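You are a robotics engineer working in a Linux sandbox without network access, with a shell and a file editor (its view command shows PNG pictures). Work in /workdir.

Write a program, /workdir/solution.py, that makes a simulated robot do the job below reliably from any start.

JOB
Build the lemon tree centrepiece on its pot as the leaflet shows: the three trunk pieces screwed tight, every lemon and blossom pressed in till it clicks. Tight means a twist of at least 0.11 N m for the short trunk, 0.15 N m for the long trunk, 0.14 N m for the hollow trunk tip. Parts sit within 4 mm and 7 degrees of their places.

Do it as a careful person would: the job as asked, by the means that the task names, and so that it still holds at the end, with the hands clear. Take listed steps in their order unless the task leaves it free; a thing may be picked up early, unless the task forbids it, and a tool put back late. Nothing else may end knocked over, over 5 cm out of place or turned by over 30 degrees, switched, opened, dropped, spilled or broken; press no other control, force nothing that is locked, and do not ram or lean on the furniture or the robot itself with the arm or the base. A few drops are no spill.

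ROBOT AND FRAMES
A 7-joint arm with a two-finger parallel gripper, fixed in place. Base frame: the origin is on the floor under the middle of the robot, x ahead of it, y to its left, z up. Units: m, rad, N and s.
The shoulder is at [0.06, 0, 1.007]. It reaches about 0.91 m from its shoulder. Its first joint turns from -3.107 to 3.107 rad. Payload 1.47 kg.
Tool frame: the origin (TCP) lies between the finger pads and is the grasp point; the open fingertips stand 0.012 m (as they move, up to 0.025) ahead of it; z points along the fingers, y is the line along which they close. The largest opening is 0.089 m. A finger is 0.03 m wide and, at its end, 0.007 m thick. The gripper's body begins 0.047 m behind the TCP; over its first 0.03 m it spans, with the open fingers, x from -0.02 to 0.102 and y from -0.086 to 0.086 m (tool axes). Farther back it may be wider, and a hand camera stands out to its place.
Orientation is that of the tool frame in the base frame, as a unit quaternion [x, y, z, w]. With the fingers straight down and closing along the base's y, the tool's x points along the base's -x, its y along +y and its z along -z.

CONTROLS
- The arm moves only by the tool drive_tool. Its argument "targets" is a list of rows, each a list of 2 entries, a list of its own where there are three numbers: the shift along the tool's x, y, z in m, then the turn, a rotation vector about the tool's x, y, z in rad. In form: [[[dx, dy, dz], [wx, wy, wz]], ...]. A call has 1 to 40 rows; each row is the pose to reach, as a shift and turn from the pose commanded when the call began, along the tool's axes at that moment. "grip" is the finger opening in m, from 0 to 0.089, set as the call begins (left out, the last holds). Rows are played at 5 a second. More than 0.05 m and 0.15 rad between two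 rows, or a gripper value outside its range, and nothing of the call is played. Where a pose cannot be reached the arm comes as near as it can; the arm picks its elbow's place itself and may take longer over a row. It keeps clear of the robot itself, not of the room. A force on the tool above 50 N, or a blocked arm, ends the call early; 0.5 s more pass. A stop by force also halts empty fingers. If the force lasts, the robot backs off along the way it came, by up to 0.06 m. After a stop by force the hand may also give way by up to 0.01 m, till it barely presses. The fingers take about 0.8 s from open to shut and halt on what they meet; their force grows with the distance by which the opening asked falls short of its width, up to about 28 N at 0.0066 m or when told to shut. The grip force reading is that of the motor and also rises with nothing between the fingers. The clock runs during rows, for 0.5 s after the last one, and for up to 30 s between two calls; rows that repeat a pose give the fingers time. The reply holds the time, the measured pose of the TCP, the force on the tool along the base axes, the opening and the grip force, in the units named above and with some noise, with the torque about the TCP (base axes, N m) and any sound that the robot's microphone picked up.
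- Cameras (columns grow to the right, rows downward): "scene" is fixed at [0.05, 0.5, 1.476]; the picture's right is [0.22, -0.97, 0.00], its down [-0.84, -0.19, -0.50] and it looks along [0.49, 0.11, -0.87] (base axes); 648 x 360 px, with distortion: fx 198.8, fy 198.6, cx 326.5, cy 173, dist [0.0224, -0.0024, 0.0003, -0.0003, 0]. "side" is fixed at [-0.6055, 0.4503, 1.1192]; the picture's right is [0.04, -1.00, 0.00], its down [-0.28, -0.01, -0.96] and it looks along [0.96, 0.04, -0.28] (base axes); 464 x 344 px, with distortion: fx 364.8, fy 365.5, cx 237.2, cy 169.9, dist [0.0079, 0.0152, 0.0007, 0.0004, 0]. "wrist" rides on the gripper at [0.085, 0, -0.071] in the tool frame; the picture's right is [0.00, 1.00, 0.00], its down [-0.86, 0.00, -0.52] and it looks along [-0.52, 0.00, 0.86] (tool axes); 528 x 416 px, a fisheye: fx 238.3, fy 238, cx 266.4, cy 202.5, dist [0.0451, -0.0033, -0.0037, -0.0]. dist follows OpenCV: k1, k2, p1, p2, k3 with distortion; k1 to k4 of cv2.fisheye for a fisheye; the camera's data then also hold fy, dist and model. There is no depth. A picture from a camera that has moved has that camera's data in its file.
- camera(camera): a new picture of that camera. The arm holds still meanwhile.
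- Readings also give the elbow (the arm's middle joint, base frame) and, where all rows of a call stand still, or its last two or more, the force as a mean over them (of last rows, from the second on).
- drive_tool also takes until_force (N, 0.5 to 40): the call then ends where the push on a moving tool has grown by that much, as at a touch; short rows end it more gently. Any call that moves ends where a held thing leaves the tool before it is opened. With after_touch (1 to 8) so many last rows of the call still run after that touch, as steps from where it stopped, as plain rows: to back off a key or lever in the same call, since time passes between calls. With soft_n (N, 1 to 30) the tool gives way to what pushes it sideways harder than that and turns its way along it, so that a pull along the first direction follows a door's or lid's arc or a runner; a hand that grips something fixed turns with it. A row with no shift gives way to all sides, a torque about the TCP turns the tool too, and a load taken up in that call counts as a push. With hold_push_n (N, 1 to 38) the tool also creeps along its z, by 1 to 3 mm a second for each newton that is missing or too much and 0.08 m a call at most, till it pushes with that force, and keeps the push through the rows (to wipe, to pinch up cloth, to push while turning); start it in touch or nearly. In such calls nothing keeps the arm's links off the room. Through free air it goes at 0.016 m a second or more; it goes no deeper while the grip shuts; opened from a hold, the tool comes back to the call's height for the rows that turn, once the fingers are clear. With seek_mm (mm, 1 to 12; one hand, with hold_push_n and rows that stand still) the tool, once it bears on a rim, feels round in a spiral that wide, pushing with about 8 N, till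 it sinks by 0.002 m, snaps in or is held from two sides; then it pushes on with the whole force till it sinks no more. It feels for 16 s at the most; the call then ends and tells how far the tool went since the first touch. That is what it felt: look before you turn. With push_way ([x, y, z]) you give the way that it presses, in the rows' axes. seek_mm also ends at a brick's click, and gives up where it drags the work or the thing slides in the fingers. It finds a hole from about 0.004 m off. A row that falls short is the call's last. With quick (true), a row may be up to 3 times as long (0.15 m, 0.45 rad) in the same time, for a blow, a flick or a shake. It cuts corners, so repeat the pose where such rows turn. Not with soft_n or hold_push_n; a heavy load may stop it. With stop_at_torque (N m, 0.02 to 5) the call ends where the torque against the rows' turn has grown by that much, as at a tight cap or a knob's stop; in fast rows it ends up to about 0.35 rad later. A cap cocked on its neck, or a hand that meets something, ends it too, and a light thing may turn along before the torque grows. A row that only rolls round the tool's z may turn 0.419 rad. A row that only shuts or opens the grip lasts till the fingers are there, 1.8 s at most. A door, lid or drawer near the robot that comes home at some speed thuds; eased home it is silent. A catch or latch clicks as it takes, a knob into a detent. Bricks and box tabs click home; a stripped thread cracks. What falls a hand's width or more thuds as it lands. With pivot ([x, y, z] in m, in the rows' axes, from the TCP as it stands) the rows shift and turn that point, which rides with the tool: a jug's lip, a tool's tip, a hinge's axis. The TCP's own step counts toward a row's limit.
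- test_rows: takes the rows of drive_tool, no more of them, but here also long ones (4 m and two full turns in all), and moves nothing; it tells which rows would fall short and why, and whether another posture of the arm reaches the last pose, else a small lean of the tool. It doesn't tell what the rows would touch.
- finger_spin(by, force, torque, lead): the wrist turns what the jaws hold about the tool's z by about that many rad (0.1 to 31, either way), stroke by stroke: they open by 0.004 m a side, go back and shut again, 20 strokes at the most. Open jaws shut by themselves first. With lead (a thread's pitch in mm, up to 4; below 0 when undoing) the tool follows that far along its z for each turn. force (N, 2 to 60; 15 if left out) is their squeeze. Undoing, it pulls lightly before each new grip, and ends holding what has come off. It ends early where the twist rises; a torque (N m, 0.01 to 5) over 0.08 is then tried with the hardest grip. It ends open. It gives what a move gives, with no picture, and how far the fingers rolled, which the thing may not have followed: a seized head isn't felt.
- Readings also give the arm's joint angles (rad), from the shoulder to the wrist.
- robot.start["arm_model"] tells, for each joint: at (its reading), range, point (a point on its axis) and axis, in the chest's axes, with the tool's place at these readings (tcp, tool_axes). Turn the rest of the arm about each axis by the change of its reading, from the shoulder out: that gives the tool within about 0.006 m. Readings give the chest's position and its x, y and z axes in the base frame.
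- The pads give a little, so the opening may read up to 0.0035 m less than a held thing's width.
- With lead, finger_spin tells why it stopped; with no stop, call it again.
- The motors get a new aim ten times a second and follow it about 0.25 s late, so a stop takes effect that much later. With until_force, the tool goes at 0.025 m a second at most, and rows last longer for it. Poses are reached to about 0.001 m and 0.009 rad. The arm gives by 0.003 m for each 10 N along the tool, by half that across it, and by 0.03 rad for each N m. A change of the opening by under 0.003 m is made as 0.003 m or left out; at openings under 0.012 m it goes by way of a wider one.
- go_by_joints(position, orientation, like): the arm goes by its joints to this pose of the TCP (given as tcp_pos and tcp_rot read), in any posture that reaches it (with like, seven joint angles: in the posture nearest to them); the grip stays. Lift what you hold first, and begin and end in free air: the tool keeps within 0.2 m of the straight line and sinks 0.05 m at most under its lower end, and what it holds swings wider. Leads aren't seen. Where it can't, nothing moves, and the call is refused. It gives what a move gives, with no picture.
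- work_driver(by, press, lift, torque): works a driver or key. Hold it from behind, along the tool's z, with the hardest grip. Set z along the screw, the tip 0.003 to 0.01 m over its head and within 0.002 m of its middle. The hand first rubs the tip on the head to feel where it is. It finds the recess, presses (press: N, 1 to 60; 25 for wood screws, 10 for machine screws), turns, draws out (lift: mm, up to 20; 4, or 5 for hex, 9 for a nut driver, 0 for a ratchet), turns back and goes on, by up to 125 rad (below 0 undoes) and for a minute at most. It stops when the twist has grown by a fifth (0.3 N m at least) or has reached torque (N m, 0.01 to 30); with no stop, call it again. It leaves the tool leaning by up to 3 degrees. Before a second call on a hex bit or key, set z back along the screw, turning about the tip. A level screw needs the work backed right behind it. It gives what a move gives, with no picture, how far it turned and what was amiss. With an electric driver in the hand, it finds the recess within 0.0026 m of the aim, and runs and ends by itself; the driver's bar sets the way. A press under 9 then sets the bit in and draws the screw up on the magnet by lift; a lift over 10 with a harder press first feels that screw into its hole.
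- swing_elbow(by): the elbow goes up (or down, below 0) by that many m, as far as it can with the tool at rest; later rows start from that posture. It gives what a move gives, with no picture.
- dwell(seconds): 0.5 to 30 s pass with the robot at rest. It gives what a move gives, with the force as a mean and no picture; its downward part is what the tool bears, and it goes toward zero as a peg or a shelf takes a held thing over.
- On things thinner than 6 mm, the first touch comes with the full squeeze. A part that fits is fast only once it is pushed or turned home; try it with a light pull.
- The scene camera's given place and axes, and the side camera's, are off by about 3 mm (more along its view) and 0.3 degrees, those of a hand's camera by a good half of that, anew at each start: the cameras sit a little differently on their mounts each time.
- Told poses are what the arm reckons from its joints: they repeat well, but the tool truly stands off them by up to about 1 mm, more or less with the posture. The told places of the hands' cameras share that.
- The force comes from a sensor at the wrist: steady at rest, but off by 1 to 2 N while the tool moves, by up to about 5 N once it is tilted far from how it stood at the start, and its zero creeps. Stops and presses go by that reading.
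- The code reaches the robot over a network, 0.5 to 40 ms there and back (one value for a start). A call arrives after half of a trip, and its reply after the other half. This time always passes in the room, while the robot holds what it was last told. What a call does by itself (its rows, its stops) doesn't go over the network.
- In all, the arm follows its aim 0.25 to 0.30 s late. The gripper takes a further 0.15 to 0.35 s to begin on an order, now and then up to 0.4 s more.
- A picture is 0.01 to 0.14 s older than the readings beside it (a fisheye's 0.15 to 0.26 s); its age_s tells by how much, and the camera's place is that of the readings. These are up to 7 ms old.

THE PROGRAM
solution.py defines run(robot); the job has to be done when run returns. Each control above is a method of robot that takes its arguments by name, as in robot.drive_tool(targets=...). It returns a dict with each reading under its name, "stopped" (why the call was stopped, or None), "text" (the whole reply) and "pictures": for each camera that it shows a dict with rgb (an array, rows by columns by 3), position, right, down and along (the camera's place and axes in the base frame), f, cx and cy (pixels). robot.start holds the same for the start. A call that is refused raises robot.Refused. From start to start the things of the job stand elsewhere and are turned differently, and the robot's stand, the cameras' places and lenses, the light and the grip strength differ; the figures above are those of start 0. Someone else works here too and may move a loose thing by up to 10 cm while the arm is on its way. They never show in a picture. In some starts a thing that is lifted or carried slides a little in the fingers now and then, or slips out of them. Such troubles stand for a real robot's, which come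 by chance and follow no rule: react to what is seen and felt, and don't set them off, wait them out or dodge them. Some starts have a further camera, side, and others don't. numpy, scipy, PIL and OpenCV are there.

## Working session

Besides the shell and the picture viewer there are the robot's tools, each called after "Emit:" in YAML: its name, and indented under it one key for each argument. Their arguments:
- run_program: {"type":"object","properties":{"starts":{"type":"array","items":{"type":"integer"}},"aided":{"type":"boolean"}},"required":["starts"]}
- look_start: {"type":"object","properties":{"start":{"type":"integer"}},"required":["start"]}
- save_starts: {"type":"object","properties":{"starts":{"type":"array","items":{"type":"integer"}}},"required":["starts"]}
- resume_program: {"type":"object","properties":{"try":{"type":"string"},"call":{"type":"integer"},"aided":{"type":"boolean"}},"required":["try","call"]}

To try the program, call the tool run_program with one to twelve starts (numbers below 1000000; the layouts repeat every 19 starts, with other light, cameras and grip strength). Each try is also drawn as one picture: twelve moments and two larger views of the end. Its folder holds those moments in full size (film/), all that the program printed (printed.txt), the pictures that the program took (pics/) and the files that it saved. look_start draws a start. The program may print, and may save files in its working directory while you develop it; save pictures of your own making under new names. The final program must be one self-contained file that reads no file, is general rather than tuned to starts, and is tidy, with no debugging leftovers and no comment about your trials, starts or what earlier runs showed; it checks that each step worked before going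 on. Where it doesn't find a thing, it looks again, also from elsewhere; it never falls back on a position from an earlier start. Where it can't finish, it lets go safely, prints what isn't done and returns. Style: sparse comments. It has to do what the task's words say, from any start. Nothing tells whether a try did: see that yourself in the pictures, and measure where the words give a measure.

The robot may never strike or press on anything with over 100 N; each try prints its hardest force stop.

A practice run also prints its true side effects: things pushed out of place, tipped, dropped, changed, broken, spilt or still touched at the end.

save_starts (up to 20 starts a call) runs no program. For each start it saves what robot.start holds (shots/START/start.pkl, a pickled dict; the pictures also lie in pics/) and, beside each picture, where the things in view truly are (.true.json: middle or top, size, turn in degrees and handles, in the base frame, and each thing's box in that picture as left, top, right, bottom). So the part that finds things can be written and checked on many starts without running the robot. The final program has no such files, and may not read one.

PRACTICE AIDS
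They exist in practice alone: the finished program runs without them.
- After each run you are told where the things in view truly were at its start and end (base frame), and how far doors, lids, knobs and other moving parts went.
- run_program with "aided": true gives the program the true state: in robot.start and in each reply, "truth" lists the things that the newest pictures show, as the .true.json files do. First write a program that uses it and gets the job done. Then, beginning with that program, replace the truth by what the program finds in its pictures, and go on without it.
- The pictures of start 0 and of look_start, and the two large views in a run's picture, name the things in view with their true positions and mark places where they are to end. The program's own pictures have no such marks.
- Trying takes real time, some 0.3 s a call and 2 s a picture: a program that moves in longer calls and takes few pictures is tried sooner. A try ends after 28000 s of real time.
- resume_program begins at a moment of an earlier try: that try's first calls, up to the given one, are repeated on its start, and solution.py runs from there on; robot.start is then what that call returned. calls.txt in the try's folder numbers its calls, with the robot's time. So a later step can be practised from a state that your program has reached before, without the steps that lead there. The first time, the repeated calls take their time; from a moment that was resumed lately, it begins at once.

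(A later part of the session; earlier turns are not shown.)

```bash
cd /workdir && cat src/d_chart.py src/e_hand.py src/f_room.py
```

```text
# ---------------------------------------------------------------- finding things

class Chart:
    """What several views agree on, in level slices over a patch of the table."""

    def __init__(self, views, centre, half_size, step=0.004):
        self.views, self.step, self.layers = views, step, {}
        ticks = np.arange(-half_size, half_size + step / 2, step)
        self.grid = np.stack(np.meshgrid(centre[0] + ticks, centre[1] + ticks, [0.0]), -1)[:, :, 0]

    def past(self, parts):
        chart = copy(self)
        chart.views, chart.layers = [view.past(parts) for view in self.views], {}
        return chart

    def layer(self, colour, z):
        """The share of the views that see this colour toward each point at height z."""
        if (colour, z) not in self.layers:
            points, votes, total = self.grid[::4, ::4] + z * UP, 0, 0.1
            for view in self.views:
                coarse = np.dstack([view.project(points), 0.09 / ((points - view.eye) ** 2).sum(-1)])
                fine = cv2.warpAffine(coarse.astype(np.float32), 4 * np.eye(2, 3), self.grid.shape[:2])
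                weight = view.sample("usable", fine[..., :2]) * fine[..., 2]
                votes, total = votes + weight * view.sample(colour, fine[..., :2]), total + weight
            self.layers[colour, z] = votes / total
        return self.layers[colour, z]

    def share(self, colour, height, region, turn=0.0):
        """The mean of a slice over a region round each point; region(along, across) or an outer radius or two radii."""
        ticks = self.step * np.arange(-int(0.25 / self.step), int(0.25 / self.step) + 1)
        x, y = np.meshgrid(ticks, ticks)
        if callable(region):
            kernel = region(x * np.cos(turn) + y * np.sin(turn), y * np.cos(turn) - x * np.sin(turn))
        else:
            inner, outer = region if isinstance(region, tuple) else (0, region)
            kernel = (np.hypot(x, y) >= inner) & (np.hypot(x, y) <= outer)
        used = np.maximum(abs(x), abs(y)) <= np.maximum(abs(x), abs(y))[kernel].max()
        kernel = kernel[np.ix_(used.any(1), used.any(0))]
        return np.clip(cv2.filter2D(self.layer(colour, TABLE + height), -1, kernel / kernel.sum()), 0, 1)

    def peaks(self, score, least, gap, count=12):
        score = score.copy()
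        for _ in range(count):
            index = np.unravel_index(score.argmax(), score.shape)
            if score[index] < least:
                return
            yield self.grid[index] + TABLE * UP, score[index]
            score[apart(self.grid, self.grid[index]) < gap] = 0

    def standing(self, kind):
        """How much each point looks like the foot of an upright part of this kind."""
        share = self.share
        if kind is POT:
            return np.sqrt(share("green", 0.069, 0.055) * share("white", 0.069, (0.063, 0.07)))
        if kind in WREATHS:
            r = kind.radius
            return (share("green", 0.012, (r - 0.014, r - 0.004)) * share("brown", 0.024, 0.012)
                    * (1 - share("green", 0.012, (r + 0.012, r + 0.024))))
        if kind in LEMONS:
            return share("yellow", 0.044, 0.02) * np.sqrt(1 - share("yellow", 0.044, (0.028, 0.04)))
        if kind is BLOSSOM:
            return np.cbrt(share("white", 0.049, (0.005, 0.012)) * share("green", 0.022, 0.004)
                           * share("orange", 0.049, 0.002)) * (1 - share("white", 0.049, (0.021, 0.03))) * (
                               1 - share("green", 0.016, (0.018, 0.03)))
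        r, length = kind.solids[0][1]
        body = np.sqrt(share("brown", 0.008, r - 0.002) * share("brown", length - 0.006, r - 0.002))
        return body * (1 - share("brown", length - 0.006, (r + 0.005, r + 0.014))) * (
            1 - share("green", 0.016, (0.022, 0.034)))

    def table_top(self):
        """The corners of the table top."""
        bare = cv2.morphologyEx((self.layer("table", TABLE) > 0.6).astype(np.uint8), cv2.MORPH_OPEN, np.ones((3, 3)))
        labels, _ = ndimage.label(bare)
        sizes = np.bincount(labels.ravel())
        large = (labels > 0) & (sizes[labels] > 0.15 * sizes[1:].max(initial=0))
        if not large.any():
            raise Trouble("the table was not found")
        return cv2.boxPoints(cv2.minAreaRect(self.grid[large][:, :2].astype(np.float32)))

    def within(self, points):
        """The part of the chart under these points and between them."""
        corners = cv2.convexHull(((points[:, :2] - self.grid[0, 0, :2]) / self.step).round().astype(np.int32))
        return cv2.fillConvexPoly(np.zeros(self.grid.shape[:2], np.uint8), corners, 1) > 0

    def leaflet(self, ahead):
        """The middle of the leaflet's foot, and the way that it leans."""
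        def best(turn):
            score = (self.share("white", 0.008, lambda a, b: (abs(a - 0.015) < 0.012) & (abs(b) < 0.21), turn)
                     * self.share("table", 0, lambda a, b: (abs(a + 0.015) < 0.012) & (abs(b) < 0.21), turn))
            foot, value = next(self.peaks(score, 0, 1))
            return value, turn, foot

        _, turn, _ = max(map(best, ahead + np.arange(-1.3, 1.31, 0.1)))
        value, turn, foot = max(map(best, turn + np.arange(-0.06, 0.07, 0.02)))
        note("leaflet", foot, turn, value)  # DEV
        return foot, turn

    def trays(self, table):
        wood = self.layer("brown", TABLE + TRAY) + 0.5 * self.layer("yellow", TABLE + TRAY) > 0.45
        wood = (wood & table).astype(np.uint8)
        size = int(0.07 / self.step)
        wood = cv2.morphologyEx(wood, cv2.MORPH_OPEN, cv2.getStructuringElement(cv2.MORPH_ELLIPSE, (size, size)))
        wood = cv2.dilate(wood, np.ones((9, 9))) * (self.layer("table", TABLE + TRAY) < 0.7)
        return self.grid[::2, ::2][wood[::2, ::2] > 0] + (TABLE + TRAY) * UP

    def upright(self, kind, area):
        """Upright parts of this kind that the views suggest, with how well their outlines match."""
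        score = self.standing(kind) * area
        for foot, value in self.peaks(score, 0.22, 0.035, 3 if kind in WREATHS else 12):
            part = Part(kind, foot)
            if kind in WREATHS:
                part = turned_to_match(part, self.views)
            spread = [0.004, 0.004, 0.003 if kind in LEMONS else 0.001, 0, 0, 0.1 * bool(kind.period)]
            part = fit(part, self.views, spread, reaches=(4, 2.5, 2))
            part.match = np.sqrt(part.match * value) * ramp(part.base[2] - TABLE, -0.009, -0.004)
            yield part

    def lying(self, kind, height, slope, turn):
        """How much each point looks like the middle of a part that lies with this bearing."""
        score, shapes = 1.0, [kind.body, kind.body.cover] if kind is BLOSSOM else kind.shapes
        for shape in (s for s in shapes if len(s.profile) > 1):
            radii, along = np.array(shape.profile).T
            z = round(height + along.mean() * np.sin(slope), 3)
            along = along - kind.middle

            def within(margin):
                return lambda a, b: ((abs(a - along.mean()) <= np.ptp(along) / 2 + margin)
                                     & (abs(b) <= np.interp(a, along, radii) + margin))

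            if shape is kind.body:
                score *= self.share(shape.colour, z, within(0), turn) * (1 - self.share(
                    shape.colour, z, lambda a, b: within(0.014)(a, b) & ~within(0.005)(a, b), turn))
            else:
                score *= 0.4 + 0.6 * np.sqrt(self.share(shape.colour, z, within(0.001), turn))
        return score

    def toppled(self, kind, area):
        """Lying parts of this kind that the views suggest, with how well their outlines match."""
        turns = np.arange(24) * np.pi / 12
        for floor, (height, slope) in product((0, TRAY), kind.rests):
            scores = np.array([self.lying(kind, floor + height, slope, turn) for turn in turns]) * area
            for middle, _ in self.peaks(scores.max(0), 0.1, 0.025, 8):
                values = scores.reshape(len(turns), -1)[:, apart(self.grid, middle).argmin()]
                for i in values.argmax() - np.array([0, 12]):
                    foot = middle - kind.middle * level(turns[i]) + (floor + height) * UP
                    part = Part(kind, foot, resting(level(turns[i]) * np.cos(slope) + np.sin(slope) * UP))
                    part = fit(part, self.views, [0.004, 0.004, 0.002, 0.1, 0.1, 0.15], reaches=(4, 2.5, 2))
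                    yield Part(kind, part.base, resting(part.axis), np.sqrt(part.match * values[i]))


def turned_to_match(part, views):
    """A wreath turned so that its yellow sockets lie where the views show them."""
    angles = np.arange(0, part.kind.period, 0.02)
    spots = [s.offset for s in part.kind.shapes if s.colour == "yellow"]
    points = np.array([part.base + spots @ (part.turn @ rot(a * UP)).T for a in angles])
    votes = sum(v.sample(cv2.blur(v.maps["yellow"] * v.usable / 255, (9, 9)), v.project(points)).sum(1) for v in views)
    votes = ndimage.gaussian_filter1d(votes, 5, mode="wrap")
    return Part(part.kind, part.base, part.turn @ rot(wrap(angles[votes.argmax()], part.kind.period) * UP))


def leafiness(part, views):
    """How much green stands round a lemon's top, away from its axis; a little where the top is hidden."""
    tuft, stalk = (part.base + skin(rod(radius, 0.074, 0.088)) @ part.turn.T for radius in (0.017, 0.0055))
    shares = []
    for view in views:
        usable = view.limited_to(view.free_of([stalk])).sample("usable", view.project(tuft))
        if usable.mean() > 0.4:
            shares.append((usable * view.sample("green", view.project(tuft))).sum() / usable.sum())
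    return np.quantile(shares or [0.03], 0.6)


def identify(chart, area, wanted):
    """The parts in a chart that best account for the wanted kinds."""
    def ranked(parts, least):
        kept = []
        for part in sorted(parts, key=lambda p: -p.match):
            if part.match > least and all(apart(part.middle, p.middle) > max(1.5 * part.kind.radius, 0.03) for p in kept):
                kept.append(part)
        return kept

    def toppled(kind, taken):
        return list(chart.toppled(kind, np.all([area] + [~chart.within(p.points) for p in taken], axis=0)))

    def best(kind, count, least, sure):
        parts = ranked(chart.upright(kind, area), least) if count else []
        certain = [p for p in parts if p.match > sure]
        if len(certain) < count and kind.rests:
            parts = ranked(parts + toppled(kind, certain + found), least)
        return parts[:count]

    def best_set(choices):
        sets = [[p for p in parts if p] for parts in product(*(ranked(c, 0.35)[:4] + [None] for c in choices))]
        return max((s for s in sets if all(apart(a.middle, b.middle) > 0.02 for a, b in combinations(s, 2))),
                   key=lambda s: sum(p.match for p in s))

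    found = []
    for kind in WREATHS:
        found += best(kind, wanted.count(kind), 0.35, 0.35)
    chart = chart.past(found)
    lemons = best(LEMON, wanted.count(LEMON) + wanted.count(LEAFY_LEMON), 0.42, 0.6)
    if lemons and LEAFY_LEMON in wanted:
        # Leaves may be taken for the stem of a lemon that lies.
        ways = [(way, i) for i, p in enumerate(lemons) for way in ([p] if p.upright else [p, p.end_for_end()])]
        green = np.array([leafiness(way, chart.views) for way, _ in ways])
        if green.max() > (0.02 if len(lemons) > wanted.count(LEMON) else 0.06) or LEMON not in wanted:
            way, i = ways[(green * (green > 0.02)).argmax()]
            lemons[i] = Part(LEAFY_LEMON, way.base, way.turn, way.match)
    found += lemons
    found += best(BLOSSOM, wanted.count(BLOSSOM), 0.2, 0.23)
    kinds = [kind for kind in TRUNKS if kind in wanted]
    choices = [list(chart.upright(kind, area)) for kind in kinds]
    if sum(p.match > 0.57 for p in best_set(choices)) < len(kinds):
        choices = [parts + toppled(kind, found) for parts, kind in zip(choices, kinds)]
    return found + best_set(choices)


# ---------------------------------------------------------------- the hand

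STILL = [[0.0] * 3] * 2


class Hand:
    """The robot's controls in base coordinates."""

    def __init__(self, robot):
        self.robot, self.reading = robot, robot.start
        lens = robot.start["pictures"]["wrist"]
        axes = np.array([lens["right"], lens["down"], lens["along"]]).T
        self.mount = np.r_[(lens["position"] - self.p) @ self.R, rotvec(self.R.T @ axes)]
        self.tint, self.clicks = TABLE_TINT, 0

    @property
    def p(self):
        return np.array(self.reading["tcp_pos"])

    @property
    def R(self):
        return Rotation.from_quat(self.reading["tcp_rot"]).as_matrix()

    @property
    def width(self):
        return self.reading["width"]

    @property
    def force(self):
        return np.array(self.reading.get("mean force", self.reading["force"]))

    @property
    def twist(self):
        return self.reading["ft_torque"][2]

    @property
    def joints(self):
        return np.array(self.reading["joint angles"])

    def call(self, control, **arguments):
        try:
            self.reading = getattr(self.robot, control)(**arguments)
        except self.robot.Refused as refusal:
            raise Refusal(f"{control} was refused: {refusal}")
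        self.clicks += any(line.startswith("heard") and "snap" in line for line in self.reading["text"].splitlines())
        return self.reading["stopped"]

    def jump(self, p, R):
        q = posture(p, R)
        if q is None:
            raise Refusal("a pose is out of reach")
        if self.call("go_by_joints", position=p.tolist(), orientation=Rotation.from_matrix(R).as_quat().tolist(),
                     like=q.tolist()):
            raise Trouble("the arm was stopped on its way")

    def shift(self, shift, turn=np.zeros(3), step=0.03, rest=0, **options):
        """Moves in a straight line; tells whether something stopped it."""
        count = min(int(max(np.linalg.norm(shift) / step, np.linalg.norm(turn) / 0.12)) + 1, 40 - rest)
        rows = [[(shift @ self.R * i / count).tolist(), (turn @ self.R * i / count).tolist()]
                for i in range(1, count + 1)]
        return self.call("drive_tool", targets=rows + rows[-1:] * rest, **options)

    def go(self, p, R=None, **options):
        return self.shift(p - self.p, turn=np.zeros(3) if R is None else rotvec(R @ self.R.T), **options)

    def slide(self, shift, step=0.03):
        if self.shift(shift, step=step):
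            raise Trouble("the hand was stopped on its way")

    def follow(self, poses, step):
        """Moves through these poses, by at most one step a row."""
        places, turns = zip((self.p, self.R), *poses)
        places, turns = np.array(places), Rotation.from_matrix(np.array(turns))
        lengths = np.maximum(np.linalg.norm(np.diff(places, axis=0), axis=1) / step,
                             (turns[1:] * turns[:-1].inv()).magnitude() / 0.13)
        arc = np.r_[0, np.cumsum(lengths + 1e-6)]
        marks = np.linspace(0, arc[-1], int(arc[-1]) + 2)[1:]
        track = list(zip(np.stack([np.interp(marks, arc, c) for c in places.T], -1), Slerp(arc, turns)(marks).as_matrix()))
        for i in range(0, len(track), 40):
            rows = [[((p - self.p) @ self.R).tolist(), rotvec(self.R.T @ R).tolist()] for p, R in track[i:i + 40]]
            if self.call("drive_tool", targets=rows) or not self.is_at(*track[i:i + 40][-1], 0.012):
                raise Trouble("the hand was stopped on its way")

    def is_at(self, p, R, tolerance):
        return np.linalg.norm(p - self.p) < tolerance and np.linalg.norm(rotvec(R @ self.R.T)) < 8 * tolerance

    def steer(self, point, target, tolerance=0.00035):
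        """Brings a point, given in the tool frame, to a target. Small steps overshoot, so they are cut short."""
        for _ in range(4):
            error = target - self.p - self.R @ point
            size = np.linalg.norm(error)
            if size < tolerance:
                return
            if self.shift(error * (1 if size > 0.002 else 0.55), step=0.012, rest=2, until_force=6):
                raise Trouble("the hand met something")

    def grip(self, width):
        self.call("drive_tool", targets=[STILL], grip=float(min(width, WIDEST)))

    def look(self):
        self.call("dwell", seconds=0.8)
        picture = self.robot.camera(camera="wrist")["pictures"]["wrist"]
        return View(picture, self.p, self.R, self.width, self.mount, self.tint)


# ---------------------------------------------------------------- room to move

def leaflet_points(foot, turn):
    along, up = np.meshgrid(np.arange(-0.22, 0.221, 0.01), np.arange(0, 0.311, 0.01))
    edge = foot + along.reshape(-1, 1) * level(turn + np.pi / 2)
    up = up.reshape(-1, 1)
    return np.r_[edge + up * (np.sin(0.5) * level(turn) + np.cos(0.5) * UP), edge + (0.19 - 0.14 * up) * level(turn)
                 + up * np.cos(0.5) * UP]


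def fence_points(corners):
    """A wall round the far sides of the table, for whatever stands beyond them."""
    middle, points = corners.mean(0), []
    for a, b in zip(corners, np.roll(corners, 1, 0)):
        outward = unit((a + b) / 2 - middle)
        if outward @ unit(SHOULDER[:2] - middle) < 0.6:
            points += [[*p, z] for p in np.linspace(a, b, 50) + 0.06 * outward for z in np.arange(TABLE, 1.0, 0.025)]
    return np.array(points)


def box_gap(coordinates, boxes):
    boxes = np.array(boxes)
    outside = np.maximum(boxes[..., :1] - coordinates, coordinates - boxes[..., 1:]).clip(0)
    return np.sqrt((outside ** 2).sum(1).min(initial=1.0))


def clearance(cloud, p, R, width, held=None, floor=TABLE):
    """The least distance from the hand, and what it holds, to a level floor and to these points."""
    boxes = finger_boxes(width) + [PALM, CAMERA_BOX, WRIST_BOX]
    x, y, z = local = R.T @ (cloud - p).T
    x, y, z = local = local[:, (abs(x - 0.01) < 0.13) & (abs(y) < 0.125) & (abs(z + 0.07) < 0.21)]
    ends = np.array(boxes) * R[2, :, None]
    lowest = min(ends.min(2).sum(1).min(), (ends * [[1], [-1], [1]]).min(2).sum(1).min())
    gap = min(p[2] + lowest - floor, box_gap(np.array([x, abs(y), z]), boxes))
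    if held is not None:
        x, y, z = held.turn.T @ (local - held.base[:, None])
        gap = min(gap, held.carried(p, R).points[:, 2].min() - floor,
                  box_gap(np.array([np.hypot(x, y), z]), held.kind.cylinders))
    return gap


def forearm_clearance(cloud, q):
    joints = forward(q)[2]
    spine = np.r_[np.linspace(joints[3], joints[4], 10), joints[6:]]
    return cdist(cloud[cloud[:, 2] > spine[:, 2].min() - 0.1], spine).min(initial=1.0) - 0.06


def grip_on(part, R, depth, aside=0.0):
    """The pose in the tool frame of a part that is gripped with this orientation, so far behind the fingertips."""
    contact = [aside, 0, fingertip(part.kind.width) - depth]
    return part.seen_from(part.at(part.kind.grip_height) - R @ contact, R)


def is_askew(held):
    return abs(held.axis[1]) > 0.2


def opening(held):
    """How wide the fingers open to come down round a part."""
    x, y, _ = held.points.T
    return 2 * abs(y[abs(x) < 0.022]).max() + 0.01 if is_askew(held) else held.kind.width + PICK_GAP


def tool_pose(part, held):
    """Where the tool is when the part that it holds has this pose."""
    R = part.turn @ held.turn.T
    return part.base - R @ held.base, R


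def spun(part, angle):
    return Part(part.kind, part.base, part.turn @ rot(angle * UP), part.match)


def ease(cloud, part, held, width, rises):
    """How freely the hand can come straight down on a part, or with it: 0 or less where it cannot."""
    p, R = tool_pose(part, held)
    near, gap = cloud[apart(cloud, p - 0.08 * R[:, 2]) < 0.15 + 0.15 * np.hypot(*R[:2, 2])], 1.0
    for rise in rises:
        gap = min(gap, clearance(near, p + rise * UP, R, width))
        if gap < 0.0025:
            return gap - 0.0025
    q = posture(p, R)
    if q is None or posture(p + max(rises) * UP, R) is None or forearm_clearance(cloud, q) < 0.005:
        return -1.0
    awkward = 0.1 * abs(q[6]) / np.pi + 0.3 * ramp(abs(q[6]), 2.5, 3) + 0.5 * ramp(-abs(q[5]), -0.5, 0)
    return (min(gap / 0.01, 1) + 0.3 * min(gap / 0.03, 1)) * (1 - 0.7 * awkward)


def lowest_pass(cloud, p, R, width, held, floor, margin):
    """The least height, not under p, from which upward the hand keeps this margin."""
    near = cloud[apart(cloud, p - 0.08 * R[:, 2]) < 0.16 + 0.15 * np.hypot(*R[:2, 2])]
    z = near[:, 2].max(initial=floor) + 0.14
    while z > p[2]:
        spare = min(clearance(near, np.r_[p[:2], z], R, width, held, floor), 0.04) - margin
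        if spare < 0.002:
            break
        z -= spare
    return max(z, p[2])


def within_reach(p, R, near=None):
    """The pose's place, drawn toward the middle of the arm's range if need be, and the joint angles there."""
    for share in np.arange(0, 0.25, 0.015):
        place = p + share * np.sign(0.45 - apart(p, SHOULDER)) * level(heading(p))
        q = posture(place, R, near)
        if q is not None:
            return place, q
    return p, None


def route(cloud, start, q0, end, width, held):
    """Poses that lead from over the start to over the end, and then down to it; None where that way is not free."""
    (p0, R0), (p1, R1), q1 = start, end, posture(*end)
    count = int(max(abs(q1 - q0)[:6].max() / 0.04, abs(q1 - q0)[6] / 0.12)) + 2
    joints = np.linspace(q0, q1, count)
    places, turns = map(np.array, zip(start, *(forward(q)[:2] for q in joints[1:])))
    # A part is carried low. The empty hand passes over the height of any part, wherever that may stand by now.
    places[1:-1, 2] = min(p0[2], p1[2]) if held else np.linspace(p0[2], p1[2], count)[1:-1]
    floor = TABLE + (0.08 if held is None and apart(p0, p1) > 0.12 else 0)
    margins = np.minimum(0.022, 0.008 + 0.004 * np.minimum(np.arange(count), np.arange(count)[::-1]))
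    heights = ndimage.maximum_filter1d([lowest_pass(cloud, p, R, width, held, floor, margin)
                                        for p, R, margin in zip(places, turns, margins)], 3)
    places[:, 2] = np.minimum(np.maximum.accumulate(heights), np.maximum.accumulate(heights[::-1])[::-1])
    poses = []
    for p, R, q in zip(places, turns, joints):
        p, q = within_reach(p, R, q)
        if q is None or min(clearance(cloud, p, R, width, held), forearm_clearance(cloud, q)) < 0.004:
            return None
        poses.append((p, R))
    descent = np.linspace(poses[-1][0], p1, 12)
    return poses + [end] if min(clearance(cloud, p, R1, width, held) for p in descent) > 0.001 else None


def journey(cloud, start, q0, end, width, held):
    """The routes that lead to a pose, by way of an easy pose high over the table if need be; or none."""
    q1 = posture(*end)
    if q1 is None or min(clearance(cloud, *end, width, held), forearm_clearance(cloud, q1) - 0.003) < 0.001:
        return []
    if direct := route(cloud, start, q0, end, width, held):
        return [direct]
    for (p, _), q in product((end, start), (q1, q0)):
        for radius, z in ((0.45, 1.0), (0.4, 1.15)):
            hub = np.r_[(SHOULDER + radius * level(heading(p)))[:2], z], orientation(heading(p) - np.clip(q[6], -2.7, 2.7))
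            if second := route(cloud, hub, posture(*hub), end, width, held):
                if first := route(cloud, start, q0, hub, width, held):
                    return [first, second]
    return []
```

```bash
cd /workdir && cat src/g_build.py src/h_plan.py
```

```text
# ---------------------------------------------------------------- the scene

KIT = [SHORT_TRUNK, LARGE_WREATH, LONG_TRUNK] + [LEMON] * 7 + [BLOSSOM] * 4 + [SMALL_WREATH, TRUNK_TIP, LEAFY_LEMON]


class Scene:
    """What stands where, and the moves and looks that find it out."""

    def __init__(self, robot):
        self.hand = Hand(robot)
        self.fixed, self.loose, self.built = np.zeros((0, 3)), [], []
        self.held = self.origin = self.table = self.leaflet = self.front = None
        self.surveys = 0

    def cloud(self, without=None):
        return np.concatenate([self.fixed] + [p.points for p in self.loose + self.built if p is not without])

    def missing(self):
        kinds = list(KIT)
        for part in self.built[1:]:
            kinds.remove(part.kind)
        return kinds

    def reach(self, p, R):
        """Goes to a pose if there is a free way to it."""
        hand, step = self.hand, 0.025 if self.held else 0.045
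        routes = journey(self.cloud(), (hand.p, hand.R), hand.joints, (p, R), hand.width, self.held)
        for *poses, end in routes:
            if not hand.is_at(*poses[0], 0.004):
                hand.slide(poses[0][0] - hand.p, step)
            if not hand.is_at(*poses[-1], 0.012):
                hand.follow(poses[1:], step)
            try:
                hand.jump(*poses[-1])
            except Refusal:
                hand.follow(poses[-1:], step)
            if not hand.is_at(*end, 0.003):
                hand.slide(end[0] - hand.p, min(step, 0.03))
        return bool(routes)

    def travel(self, *poses):
        if not any(self.reach(*pose) for pose in poses):
            raise Trouble("there is no free way")

    def look_from(self, poses):
        return [self.hand.look() for pose in poses if self.reach(*pose)]

    @staticmethod
    def outlook(direction, radius, z, turn, tilt=0.0):
        return np.r_[(SHOULDER + radius * level(direction))[:2], z], orientation(direction + turn, tilt)

    def find_pot(self):
        hand, views = self.hand, []
        for radius, directions in ((0.38, (-0.7, 0, 0.7)), (0.45, (1.2, 0.35, -0.35, -1.2))):
            for direction in directions:
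                hand.jump(*self.outlook(direction, radius, 1.05, 2.9))
                views.append(hand.look())
            colour = table_colour(views, TABLE_TINT, [0.16, 0.12, 0.08, 0.05, 0.03])
            hand.tint = TABLE_TINT if colour is None else colour / colour[0]
            for view in views:
                view.classify(hand.tint)
            chart = Chart(views, (0.4, 0), 0.7, 0.005)
            for foot, _ in chart.peaks(chart.standing(POT), 0.4, 0.1):
                return Part(POT, foot)
        raise Trouble("the pot was not found")

    def calibrate_on(self, pot):
        hand, views, ahead = self.hand, [], heading(pot.base)
        poses = [(pot.at(0.27), turn, 0) for turn in (2.6, 0.5, -1.6)]
        poses += [(pot.at(0.16), turn, 0) for turn in (-2.6, -0.9, 0.9, 2.6)]
        poses += [(pot.at(0.2) + 0.07 * side * level(ahead + np.pi / 2), 2.6, 0) for side in (-1, 1)]
        poses += [(pot.at(0.2) - 0.07 * level(ahead), 0, 0.3)]
        for p, turn, tilt in poses:
            hand.jump(p, orientation(ahead + turn, tilt))
            views.append(hand.look())
        hand.mount, pot = calibrate(pot, views, hand.mount)
        note("mount", mm(hand.mount), pot.base)  # DEV
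        self.built = [pot]

    def look_round(self, point):
        turns = [orientation(heading(point) + turn) for turn in (2.1, 0, -2.1)]
        return self.look_from([(within_reach(point, R)[0], R) for R in turns])

    def survey(self):
        """Finds the tree and the parts that are still to be built in."""
        pot, self.surveys = self.built[0], self.surveys + 1
        ahead = heading(pot.base) + 0.14 * (self.surveys % 3 - 1)
        views = self.look_from([self.outlook(ahead + a, 0.38, 1.05, 2.9) for a in (1.1, 0.55, 0, -0.55, -1.1)]
                               + [self.outlook(ahead + a, 0.58, 1.07, 0, 0.3) for a in (-0.8, -0.27, 0.27, 0.8)])
        if len(views) < 3:
            raise Trouble("the table cannot be overlooked")
        self.follow_tree(views)
        further = [self.outlook(ahead + a, 0.5, 1.06, 1.5 * np.sign(a)) for a in (0.9, 0.4, -0.4, -0.9)]
        wanted, examined = self.missing(), []
        for _ in range(5):
            chart = Chart([v.past(self.built) for v in views], pot.base, 0.72, 0.003)
            if self.table is None:
                self.table = chart.table_top()
                foot, self.front = Chart(views, pot.base, 0.7, 0.005).leaflet(ahead)
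                self.leaflet = leaflet_points(foot, self.front)
                self.fixed = np.r_[self.leaflet, fence_points(self.table), chart.trays(chart.within(self.table))]
            self.loose = identify(chart, chart.within(self.table) & ~chart.within(self.leaflet), wanted)
            note("round", len(views), len(self.loose), len(wanted), [(p.kind.name, mm(p.base), round(p.match, 2)) for p in self.loose if not p.upright])  # DEV
            count = len(views)
            if len(self.loose) < len(wanted):
                views, further = views + self.look_from(further), []
            for part in self.loose:
                doubtful = not part.upright or (self.origin and apart(part.middle, self.origin.middle) < 0.03)
                if doubtful and len(examined) < 6 and all(apart(part.middle, p) > 0.015 for p in examined):
                    examined.append(part.middle)
                    views += self.look_round(part.middle + 0.11 * UP)
            if len(views) == count:
                break
        for part in self.loose: note("found", part.kind.name, part.base, "%.2f" % part.match, "" if part.upright else part.axis)  # DEV

    def follow_tree(self, views):
        """Moves the tree to where these views show its green top, if that is clearly elsewhere."""
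        base = self.built[0].base
        height, radius = (0.114, 0.086) if len(self.built) > 2 else (0.069, 0.0616)
        chart = Chart(views, base, 0.24)
        score = chart.share("green", height, (radius - 0.014, radius - 0.002)) - chart.share(
            "green", height, (radius + 0.004, radius + 0.016))
        for foot, value in chart.peaks(score * (apart(chart.grid, base) < 0.13), 0.2, 1, 1):
            note("tree", mm(foot - base), value)  # DEV
            if apart(foot, base) > 0.012 and score[len(score) // 2, len(score) // 2] < 0.7 * value:
                self.shift_tree(foot - base)

    def shift_tree(self, shift):
        for part in self.built:
            part.base = part.base + shift * [1, 1, 0]

    def measure(self, part, views, spread):
        found = fit(part, views, spread)
        if found.match < 0.3 and part.kind.period:
            found = fit(turned_to_match(part, views), views, spread)
        note("measure", part.kind.name, mm(found.base - part.base), mm(rotvec(found.turn @ part.turn.T)), "%.2f" % found.match, found.base, versus(found, views[-1]))  # DEV
        if found.match < (0.12 if part.kind is LEAFY_LEMON else 0.22):
            raise Trouble(f"the {part.kind.name} is not where it was")
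        return found

    def measure_tree(self, part, views, doubt):
        """Measures a part of the tree anew, and moves the rest along with it."""
        above = [p for p in self.built if p.base[2] > part.base[2]]
        twist = 0.05 if doubt > 0.001 else 0.004
        found = self.measure(part, [v.past(above) for v in views],
                             [doubt, doubt, doubt / 2, doubt, doubt, twist * bool(part.kind.period)])
        self.shift_tree(found.base - part.base)
        part.base, part.turn = found.base, found.turn

    def look_at_tree(self):
        top = self.built[0].base * [1, 1, 0] + (max(p.points[:, 2].max() for p in self.built) + 0.06) * UP
        views = self.look_round(top)
        if not views:
            raise Trouble("the tree cannot be overlooked")
        return views

    def in_front(self, view, part):
        return [p for p in self.loose + self.built if p is not part and apart(p.base, part.base) < 0.25
                and np.linalg.norm(p.at(0.03) - view.eye) < np.linalg.norm(part.at(0.03) - view.eye)]

    def check_neighbours(self, view, part):
        for other in self.loose:
            if other is not part and apart(other.base, part.base) < 0.2:
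                if is_gone(other, view.past(self.in_front(view, other))):
                    raise Trouble(f"a {other.kind.name} has moved")

    def is_empty(self):
        return self.hand.width < (0.004 if is_askew(self.held) else self.held.kind.width - 0.008)

    def check_hold(self):
        if self.is_empty():
            kind, self.held = self.held.kind, None
            raise Trouble(f"the {kind.name} is not in the hand")

    def look_in_hand(self):
        """Takes a picture and follows a slide of the held part; returns the view past that part."""
        view = self.hand.look()
        self.check_hold()
        guess, close = self.held.carried(view.tcp, view.tool), view.limited_to(view.round_fingers)
        points, _, _, weights = trace(guess, close, 5)
        # A small turn in the grip shows only where the part's foot stands out from what lies behind it.
        turn = 0.03 if weights[points[:, 2] < STEM].sum() > 6 else 0.004
        firm = fit(guess, [close], [0.0004, 0.0004, 0.001, turn, turn / 3, turn], view.tool, reaches=(5, 3, 2, 2))
        slid = fit(guess, [close], [0.002, 0.0005, 0.003, turn, turn, 0.02], view.tool, reaches=(12, 7, 4, 2.5, 2))
        found = slid if slid.match > max(firm.match + 0.1, 0.35) else firm
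        note("foot", weights[points[:, 2] < STEM].sum())  # DEV
        for f in (firm, slid): note("held", f is found, mm(f.seen_from(view.tcp, view.tool).base - self.held.base), mm(view.tool.T @ rotvec(f.turn @ guess.turn.T)), "%.2f" % f.match, versus(f, view))  # DEV
        self.held = found.seen_from(view.tcp, view.tool)
        return view.past([found])


# ---------------------------------------------------------------- choosing a grip

TILTS = (0, 0.15, -0.15, 0.3, -0.3, 0.42, -0.45, 0.52, 0.62, -0.6, 0.75, -0.75, 0.9, -0.9, 1.05, -1.05, 1.2, -1.2,
         1.35, -1.35, 1.57, -1.57)
SPINS = np.arange(0, 2 * np.pi, np.pi / 12)
ROLLS = [side + roll for roll in (0, 0.22, -0.22, 0.42, -0.42) for side in (0, np.pi)]


@dataclass(eq=False)
class Seat:
    """Where a part's foot ends, on the part that bears it. entry: how far it slides in, or on, to get there."""
    kind: Kind
    bearer: Part
    offset: np.ndarray
    entry: float
    turn: np.ndarray = field(default_factory=lambda: np.eye(3))

    @property
    def place(self):
        return Part(self.kind, self.bearer.base + self.bearer.turn @ self.offset, self.turn)


def socket_seats(kind, bearer, offsets):
    return [Seat(kind, bearer, s - SOCKET * UP, SOCKET, rot(bearing(bearer.turn @ s) * UP)) for s in offsets]


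def table_seats(kind, cloud, table):
    """The freest spots on the table for standing a part down."""
    spots = np.array([SHOULDER + r * level(a) for r in np.arange(0.34, 0.67, 0.04) for a in np.arange(-2, 2, 0.06)])
    inside = np.array([cv2.pointPolygonTest(table, (float(x), float(y)), True) for x, y, _ in spots])
    room = np.minimum(cdist(spots[:, :2], cloud[::3, :2]).min(1), inside - 0.04).clip(max=0.13)
    room -= 0.05 * abs(apart(spots, SHOULDER) - 0.5)
    seats = []
    while room.max() > kind.radius + 0.005 and len(seats) < 3:
        spot = spots[room.argmax()]
        seats.append(Seat(kind, Part(kind, np.r_[spot[:2], TABLE]), np.zeros(3), 0.0))
        room[apart(spots, spot) < 0.1] = 0
    return seats


def beds(part, spots):
    """Ways to lay a lying part down on these spots, just as it lies but turned round the vertical."""
    floor = TABLE + TRAY * (part.points[:, 2].min() > TABLE + TRAY / 2)
    for spot, angle in product(spots, (2.6, -2.6, 1.9, -1.9, 1.0, -1.0)):
        turn = rot((heading(spot.bearer.base) + angle - bearing(part.axis)) * UP)
        offset = turn @ (part.base - np.r_[part.middle[:2], floor])
        yield Seat(part.kind, spot.bearer, offset, 0.0, turn @ part.turn)


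def rated_grips(cloud, part, orientations):
    """The grips on a part with these orientations that the hand has room for: (ease, pose in the hand)."""
    kind, found = part.kind, []
    depths = [kind.grip_depth] if part.upright else (0.012, 0.008, 0.005)
    # Close over a surface, there may be room only for the lower corner of tilted pads.
    corners = [0.01] if kind in WREATHS else [0] if part.upright or kind in LEMONS else [0, 0.01]
    for R, depth, corner in product(orientations, depths, corners):
        held = grip_on(part, R, depth, -corner * np.clip(R[2, 0] / 0.3, -1, 1))
        if R[2, 2] < -0.35 and opening(held) < WIDEST:
            firmness = 1 if part.upright else (depth / 0.012) ** 1.5 * (1 - 20 * corner)
            found.append((firmness * ease(cloud, part, held, opening(held), (0, 0.03, 0.07)), held))
    return sorted((g for g in found if g[0] > 0), key=lambda g: -g[0])


def landing(cloud, held, seats):
    """The freest way to bring a held part to one of these seats: (ease, seat, spin)."""
    kind, options = held.kind, [(-1, None, 0)]
    # Spins count from the hand, so that one of them lies squarely between a socket's neighbours.
    spins = np.arange(0, 6.28, kind.period) if kind.period else SPINS + bearing(held.turn[1]) - np.pi / 2
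    width = opening(held) if is_askew(held) else kind.width + RELEASE_GAP
    for seat in seats:
        place = seat.place
        # Near seats suit more grips, so they are kept for last.
        favour = 1 + 3 * (apart(place.base, SHOULDER) - apart(seat.bearer.base, SHOULDER))
        options += [(favour * ease(cloud, spun(place, spin), held, width, (0, 0.025, 0.06)), seat, spin)
                    for spin in (spins if place.upright else [0])]
    return max(options, key=lambda option: option[0])


def lean_of(part, held):
    return between(tool_pose(part, held)[1][:, 2], -UP)


def best_grip(cloud, part, seats):
    """The square grip that leaves the hand the most room both at a part and at a seat, or None."""
    best, chosen = -np.inf, None
    for tilt in TILTS:
        # With the camera lowered, a pick's stem stays in sight.
        bonus = 0.25 * (part.kind in PICKS and tilt < 0)
        if best < 1.3 + bonus - abs(tilt):
            orientations = [part.turn @ orientation(spin, tilt) for spin in (SPINS if part.upright else ROLLS)]
            for first, held in rated_grips(cloud, part, orientations)[:1 if part.upright and not part.kind.period else 6]:
                second = landing(cloud, held, seats)[0]
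                score = min(first, second) + 0.1 * (first + second) + bonus - max(abs(tilt), lean_of(part, held))
                if second > 0 and score > best:
                    best, chosen = score, held
    if chosen: note("plan", part.kind.name, part.base, "score %.2f" % best, "tilt %.2f" % np.arcsin(-chosen.axis[0]), "entry", seats[0].entry)  # DEV
    return chosen


def fetching_grip(cloud, part, spots, seats):
    """Any grip on a lying part, and a bed for it from which it can be brought to one of the seats; or None."""
    orientations = [orientation(bearing(part.axis) + spin, tilt) for spin in SPINS
                    for tilt in (0, 0.3, -0.3, 0.6, 0.85, 1.05)]
    grips = sorted(rated_grips(cloud, part, orientations),
                   key=lambda g: 0.5 * lean_of(part, g[1]) + 0.7 * abs(g[1].axis[1]) - g[0])
    for bed in beds(part, spots):
        held = next((held for _, held in grips[:12] if landing(cloud, held, [bed])[0] > 0.2), None)
        if held is not None and best_grip(cloud, bed.place, seats) is not None:
            return held, [bed]
    return None


def gets_shut_in(cloud, part, pot):
    """Whether the grown tree will keep the hand from a part."""
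    crown = rod(0.065, 0.18, 0.27) if part.kind in LEMONS else rod(0.01, 0.18, 0.24)
    cloud = np.r_[cloud, pot.base + skin(rod(0.085, 0.1, 0.18) + crown, 0.01)]
    return not any(rated_grips(cloud, part, [orientation(spin, tilt) for spin in SPINS]) for tilt in TILTS[:11])


def first_leg(cloud, part, seats, spots, detours):
    """A grip on a part and where to bring it, on a way to the seats with the given detours; or None."""
    goal = spots if "stand" in detours else seats
    if "lay" in detours:
        return None if part.upright else fetching_grip(cloud, part, spots, goal)
    held = best_grip(cloud, part, goal)
    return held and (held, goal)
```

```bash
cd /workdir && cat src/i_build.py
```

```text
# ---------------------------------------------------------------- building

TIGHT = {SHORT_TRUNK: 0.11, LONG_TRUNK: 0.15, TRUNK_TIP: 0.14}
GIVE = 0.00055
ATTEMPTS = 10


class Builder(Scene):
    def __init__(self, robot):
        super().__init__(robot)
        self.setbacks, self.shunned = 0, []

    def foot(self):
        return self.hand.p + self.hand.R @ self.held.base

    # -- picking

    def free_spots(self, kind, cloud):
        pot = self.built[0].base
        return table_seats(kind, np.r_[cloud, np.linspace(pot, pot + 0.3 * level(heading(pot)), 60)], self.table)

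    def set_aside(self, parts):
        """The first of these parts that can be stood elsewhere, a grip on it and the spots for it; or None."""
        for part in parts:
            cloud = self.cloud(part)
            spots = self.free_spots(part.kind, cloud)
            if held := best_grip(cloud, part, spots):
                return part, held, spots
        return None

    def plan(self, seats):
        """A part, a grip on it, and where to bring it: to these seats, or to a stopover."""
        kind, standing = seats[0].kind, [p for p in self.loose if p.upright]
        if kind is SHORT_TRUNK or kind is LONG_TRUNK:
            later = [p for p in standing if p.kind not in KIT[:3]]
            if move := self.set_aside(p for p in later if gets_shut_in(self.cloud(p), p, self.built[0])):
                return move
        parts = sorted((p for p in self.loose if p.kind is kind), key=lambda p: apart(p.base, SHOULDER))
        parts = sorted(parts[len(seats) - 1::-1] + parts[len(seats):], key=lambda p: p.upright)
        for detours, part in product(((), ("lay",), ("stand",), ("lay", "stand")), parts):
            cloud = np.vstack([self.cloud(part)] + self.shunned)
            if leg := first_leg(cloud, part, seats, self.free_spots(kind, cloud), detours):
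                note("detours", detours)  # DEV
                return part, *leg
        self.shunned = []
        if move := self.set_aside(other for part, other in product(parts, standing)
                                  if other is not part and apart(other.points, part.middle).min() < 0.07):
            return move
        raise Trouble(f"no {kind.name} can be reached" if parts else f"no {kind.name} was found")

    def pick(self, part, held, wary):
        hand, kind, guess, views = self.hand, part.kind, copy(part), []
        lean = 0.0 if part.upright else 0.06
        spread = [0.004, 0.004, 0.002, lean, lean, 2 * lean + 0.05 * bool(kind.period)]

        def look_again():
            view = hand.look()
            if not views and wary:
                self.check_neighbours(view, part)
            views.append(view.past(self.in_front(view, part)))
            self.measure(part, views[-1:], spread)
            found = self.measure(guess, views, spread)
            part.base, part.turn = found.base, found.turn if part.upright else resting(found.axis)

        hand.grip(opening(held))
        p, R = tool_pose(part, held)
        # Should this grip fail, the next plan keeps the camera away from here, and so takes another one.
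        self.origin, self.shunned = part, self.shunned + [p + R @ LENS]
        overhead = -(R @ LENS) * [1, 1, 0]
        self.travel(*[(p + rise * UP + share * overhead, R) for rise in (0.1, 0.15, 0.07) for share in (0.75, 0.35, 0)])
        look_again()
        p, R = tool_pose(part, held)
        above = max(0.035, part.points[:, 2].max() + 0.012 - (p + 0.025 * R[:, 2])[2])
        self.travel((p + above * UP, R), (p + 0.7 * above * UP, R))
        look_again()
        middle = held.at(kind.grip_height)
        hand.steer(middle, part.at(kind.grip_height) + (hand.p - p)[2] * UP, 0.001)
        hand.steer(middle, part.at(kind.grip_height), 0.0006)
        look_again()
        hand.steer(middle, part.at(kind.grip_height))
        self.held, self.setbacks = part.seen_from(hand.p, hand.R), 0
        self.loose.remove(part)
        hand.grip(0)
        self.check_hold()
        hand.slide(0.035 * UP, 0.012)
        self.look_in_hand()

    # -- placing

    def bear_down(self, zero, force, floor, step=0.002):
        """Lowers the held part until it bears with this force, clicks or reaches the floor; gives way sideways."""
        hand, clicks = self.hand, self.hand.clicks
        for _ in range(40):
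            load = hand.force - zero
            if load[2] >= force or self.foot()[2] <= floor or hand.clicks > clicks:
                break
            aside = 0.0002 * (load - np.clip(load, -0.7, 0.7)) * [1, 1, 0]
            down = min(step, GIVE * (force - load[2]) + 0.0004) if load[2] > 1 else step
            if hand.shift(aside - down * UP, rest=2):
                raise Trouble("the hand was stopped as it pushed")
        return hand.force[2] - zero[2]

    def unload(self, zero):
        for _ in range(4):
            load = self.hand.force - zero
            if np.linalg.norm(load) < 1.5:
                return
            self.hand.shift(load * [0.0002, 0.0002, 0.85 * GIVE], step=0.004, rest=2)

    def approach(self, seat, spin):
        """Brings the held part just over its seat, measuring both on the way."""
        hand, views = self.hand, []
        for stops in [((0.04, 0.3), (0.04, 0), (0.07, 0), (0.1, 0))] + 3 * [((0.015, 0),)]:
            p, R = tool_pose(spun(seat.place, spin), self.held)
            if len(views) > 1 and np.linalg.norm(rotvec(R @ hand.R.T)) < 0.025:
                return
            overhead = -(R @ LENS) * [1, 1, 0]
            self.travel(*[(p + (seat.entry + rise) * UP + share * overhead, R) for rise, share in stops])
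            views.append(self.look_in_hand())
            if seat.entry and seat.kind not in WREATHS and unit(views[-1].eye - seat.place.at(seat.entry))[2] > 0.45:
                with suppress(Trouble):
                    self.measure_tree(seat.bearer, views, 0.001)
            if len(views) > 1 and seat.entry == SOCKET:
                # From this low, the green stem shows against the socket's ring.
                hand.steer(self.held.base, seat.place.at(SOCKET + 0.0035), 0.001)
                self.look_in_hand()

    def feel_in(self, seat):
        """Tries the likeliest spots with light touches until the held part enters; returns the force at rest."""
        hand, aim = self.hand, seat.place.base + seat.entry * UP
        ticks = np.arange(-0.0045, 0.0046, 0.0001)
        spots = aim + np.stack(np.meshgrid(ticks, ticks, [0.0]), -1).reshape(-1, 3)
        odds = np.exp(-0.5 * (apart(spots, aim) / 0.0008) ** 2) + 0.03 * np.exp(-apart(spots, aim) / 0.0012)
        rim, rise = aim[2], 0.003
        for touch in range(60 if self.setbacks else 16):
            hand.steer(self.held.base, np.r_[spots[odds.argmax(), :2], rim + rise])
            zero = hand.force
            self.bear_down(zero, 1.5, rim - 0.005, 0.0015)
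            self.check_hold()
            foot, load = self.foot(), hand.force - zero
            note("peck", touch, mm(foot - aim), load)  # DEV
            if foot[2] < rim - 0.0044:
                return zero
            rim, rise = (foot[2] if touch == 0 else max(rim, foot[2])), 0.0012
            odds *= 1 - 0.97 * np.exp(-(apart(spots, foot) / 0.00055) ** 4)
            # A chamfer pushes toward the hole.
            odds *= np.exp(unit((spots - foot)[:, :2]) @ load[:2] / max(load[2], 1.5))
            hand.slide(0.003 * UP)
        raise Trouble(f"the {seat.kind.name} does not go in")

    def let_go(self, zero):
        self.unload(zero)
        width, self.held = max(self.hand.width, self.held.kind.width), None
        self.hand.grip(width + RELEASE_GAP)

    def put_down(self, spots=None):
        """Sets the held part on a free spot of the table or, failing that, back where it was."""
        hand, kind, cloud = self.hand, self.held.kind, self.cloud()
        room, seat, spin = landing(cloud, self.held, spots or self.free_spots(kind, cloud))
        if room <= 0 or self.setbacks > 2 or (is_askew(self.held) and not spots):
            seat, spin = Seat(kind, self.origin, np.zeros(3), 0.0, self.origin.turn), 0
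        part, width = spun(seat.place, spin), opening(self.held)
        self.approach(seat, spin)
        hand.steer(self.held.base, part.base + 0.005 * UP, 0.002)
        zero = hand.force
        self.bear_down(zero, 1.5, part.base[2] - 0.012, 0.0015)
        part.base = np.r_[self.foot()[:2], part.base[2]]
        self.loose.append(part)
        self.let_go(zero)
        hand.grip(width)
        hand.slide(0.06 * UP, 0.012)

    def place(self, seats):
        """Puts the held part into one of these seats and returns that; puts it down if this grip will not do."""
        hand, kind = self.hand, self.held.kind
        room, seat, spin = landing(self.cloud(), self.held, seats)
        if room <= 0 or is_askew(self.held) or kind is not seat.kind:
            return self.put_down()
        self.approach(seat, spin)
        clicks, floor = hand.clicks, seat.place.base[2]
        zero = self.feel_in(seat)
        if kind in WREATHS:
            hand.shift((floor + 0.004 - self.foot()[2]) * UP, step=0.0015, rest=2, until_force=3)
        load = self.bear_down(zero, 4, floor - 0.006) if hand.clicks == clicks else 4
        note("down", mm(self.foot() - seat.place.base), load)  # DEV
        self.check_hold()
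        if load < 2 or self.foot()[2] > floor + 0.009:
            raise Trouble(f"the {kind.name} does not come to its seat")
        if kind in PICKS and hand.clicks == clicks:
            self.bear_down(zero, 26, floor - 0.006)
            note("pressed", mm(self.foot() - seat.place.base), hand.force - zero, hand.clicks - clicks)  # DEV
        part = Part(kind, seat.place.base, hand.R @ self.held.turn if kind.period else np.eye(3))
        part.fast = kind in WREATHS or (kind in PICKS and hand.clicks > clicks)
        self.built.append(part)
        if kind in TRUNKS:
            self.unload(zero)
            part.base = np.r_[self.foot()[:2], floor]
        self.let_go(zero)
        return seat

    # -- fastening

    def come_over(self, part, grips, width, height):
        """Brings the upright hand to a height over its freest grip on a part that is built in; returns that grip."""
        cloud = self.cloud(part)
        held = max(grips, key=lambda held: ease(cloud, part, held, width, (0, 0.025, 0.06)))
        p, R = tool_pose(part, held)
        self.hand.slide(0.05 * UP, 0.012)
        self.hand.grip(width)
        self.travel((p + height * UP, R))
        return held

    def screw_tight(self, part):
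        hand, kind = self.hand, part.kind
        upright = grip_on(part, orientation(0), kind.grip_depth)
        offset = hand.p + hand.R @ upright.base - part.base
        if between(hand.R[:, 2], -UP) > 0.03 or np.abs(offset - THREAD * UP).max() > 0.004:
            self.come_over(part, [spun(upright, spin) for spin in SPINS], kind.width + PICK_GAP, 0.06)
        hand.steer(upright.base, part.base + THREAD * UP, 0.0005)
        R = rot(max(hand.joints[6] - 2.0, 0) * UP) @ hand.R
        left = 2 * np.pi * THREAD / PITCH + 9
        while left > 0.5:
            stopped = hand.call("finger_spin", by=min(left, 31.0), force=15.0, torque=0.12, lead=1000 * PITCH)
            left -= np.inf if stopped else max(hand.reading["fingers rolled"], 3)
        # The pads slip round the trunk's flats, so the twist comes in waves.
        peak = 0.0
        for _ in range(3):
            hand.go(hand.p, R, rest=1)
            zero = hand.twist
            hand.grip(0)
            for _ in range(24):
                hand.shift(np.zeros(3), turn=-0.037 * UP, rest=2)
                peak = max(peak, hand.twist - zero)
                if peak > 0.25:
                    break
            note("twists", np.round([_, peak], 2))  # DEV
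            hand.grip(kind.width + RELEASE_GAP)
            if peak > 0.23:
                return
        if peak < TIGHT[kind] + 0.03:
            raise Trouble(f"the {kind.name} does not come tight")

    def press_home(self, part):
        """Presses on a part's top with the shut fingers until it clicks."""
        hand, top = self.hand, max(shape.points[:, 2].max() for shape in part.kind.shapes)
        turn = orientation(0).T
        under = Part(part.kind, (fingertip(0) + top) * UP, turn)
        held = self.come_over(part, [spun(under, spin) for spin in SPINS], 0.0, 0.035)
        self.held, clicks = held, hand.clicks
        try:
            hand.steer(held.base, part.base + 0.009 * UP, 0.001)
            zero = hand.force
            self.bear_down(zero, 34, part.base[2] - 0.008)
            note("topped", mm(self.foot() - part.base), hand.force - zero, hand.clicks - clicks)  # DEV
            self.unload(zero)
        finally:
            self.held = None
        if hand.clicks == clicks:
            raise Trouble(f"the {part.kind.name} does not click")

    def fasten(self, part):
        if not part.fast:
            (self.screw_tight if part.kind in TRUNKS else self.press_home)(part)
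            part.fast = True
        self.hand.slide(0.06 * UP, 0.012)

    def inspect(self):
        """Measures the tree's topmost wreath and its top anew."""
        views, frame = self.look_at_tree(), [p for p in self.built if p.kind not in PICKS]
        for part in frame[-2:]:
            if part.kind in WREATHS or part is frame[-1]:
                self.measure_tree(part, views, 0.002)

    # -- the job

    def recover(self):
        """Backs off after a setback and, unless it tries once more with what it holds, takes stock again."""
        hand = self.hand
        self.setbacks += 1
        if self.held is not None:
            hand.call("dwell", seconds=1.0)
            if self.is_empty():
                self.held = None
        if hand.p[2] < 1.05:
            hand.shift(0.04 * UP, step=0.012)
        if self.held is not None and self.setbacks > 1:
            self.put_down()
        if self.held is None:
            self.survey()
            self.inspect()

    def mount(self, seats):
        """Builds one part into one of these seats, and strikes that seat off."""
        seat, trouble = None, None
        for attempt in range(ATTEMPTS):
            try:
                if trouble:
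                    trouble = None
                    self.recover()
                if seat is None:
                    if self.held is None:
                        part, held, goal = self.plan(seats)
                        self.pick(part, held, wary=attempt == 0)
                        if goal is not seats:
                            self.put_down(goal)
                    if self.held is not None:
                        seat = self.place(seats)
                    if seat is None and not self.loose[-1].upright:
                        self.survey()
                if seat is not None:
                    self.fasten(self.built[-1])
                    if seat.kind not in PICKS:
                        self.inspect()
                    seats.remove(seat)
                    self.shunned = []
                    return self.built[-1]
            except Trouble as error:
                trouble = error
                print("Setback:", trouble)
        raise trouble or Trouble(f"no grip brings the {seats[0].kind.name} to its seat")

    def fill(self, seats):
        return [self.mount(seats) for _ in range(len(seats))][-1]

    def build(self):
        self.calibrate_on(self.find_pot())
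        self.survey()
        pot = self.built[0]
        short = self.fill([Seat(SHORT_TRUNK, pot, 0.07 * UP, 0.016)])
        large = self.fill([Seat(LARGE_WREATH, short, 0.032 * UP, STUD, rot(self.front * UP))])
        long = self.fill([Seat(LONG_TRUNK, large, HUB * UP, 0.016)])
        self.fill(socket_seats(LEMON, large, LOWER_SOCKETS))
        self.fill(socket_seats(BLOSSOM, large, BLOSSOM_SOCKETS))
        facing = self.front + np.pi + wrap(bearing(large.turn[:, 0]) - self.front, np.pi / 2)
        small = self.fill([Seat(SMALL_WREATH, long, 0.06 * UP, STUD, rot(facing * UP))])
        tip = self.fill([Seat(TRUNK_TIP, small, HUB * UP, 0.016)])
        self.fill(socket_seats(LEMON, small, UPPER_SOCKETS))
        self.fill([Seat(LEAFY_LEMON, tip, (0.046 - SOCKET) * UP, SOCKET)])

    def withdraw(self):
        """Puts down what is still held and takes the hand clear."""
        hand = self.hand
        if self.held is not None:
            self.put_down()
        if hand.p[2] < 1.15:
            hand.slide(0.05 * UP, 0.012)
        hand.grip(WIDEST)
        if self.built:
            ahead = heading(self.built[0].base)
            self.travel(*[self.outlook(ahead + turn, 0.38, 1.2, 0) for turn in (0.8, -0.8)])


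def run(robot):
    builder = Builder(robot)
    for step in builder.build, builder.withdraw:
        try:
            step()
        except Trouble as trouble:
            print("Stopped:", trouble)
    undone = [p.kind for p in builder.built[1:] if not p.fast] + builder.missing()
    print("Not done: " + ", ".join(kind.name for kind in undone) if undone else "The lemon tree is built.")
```

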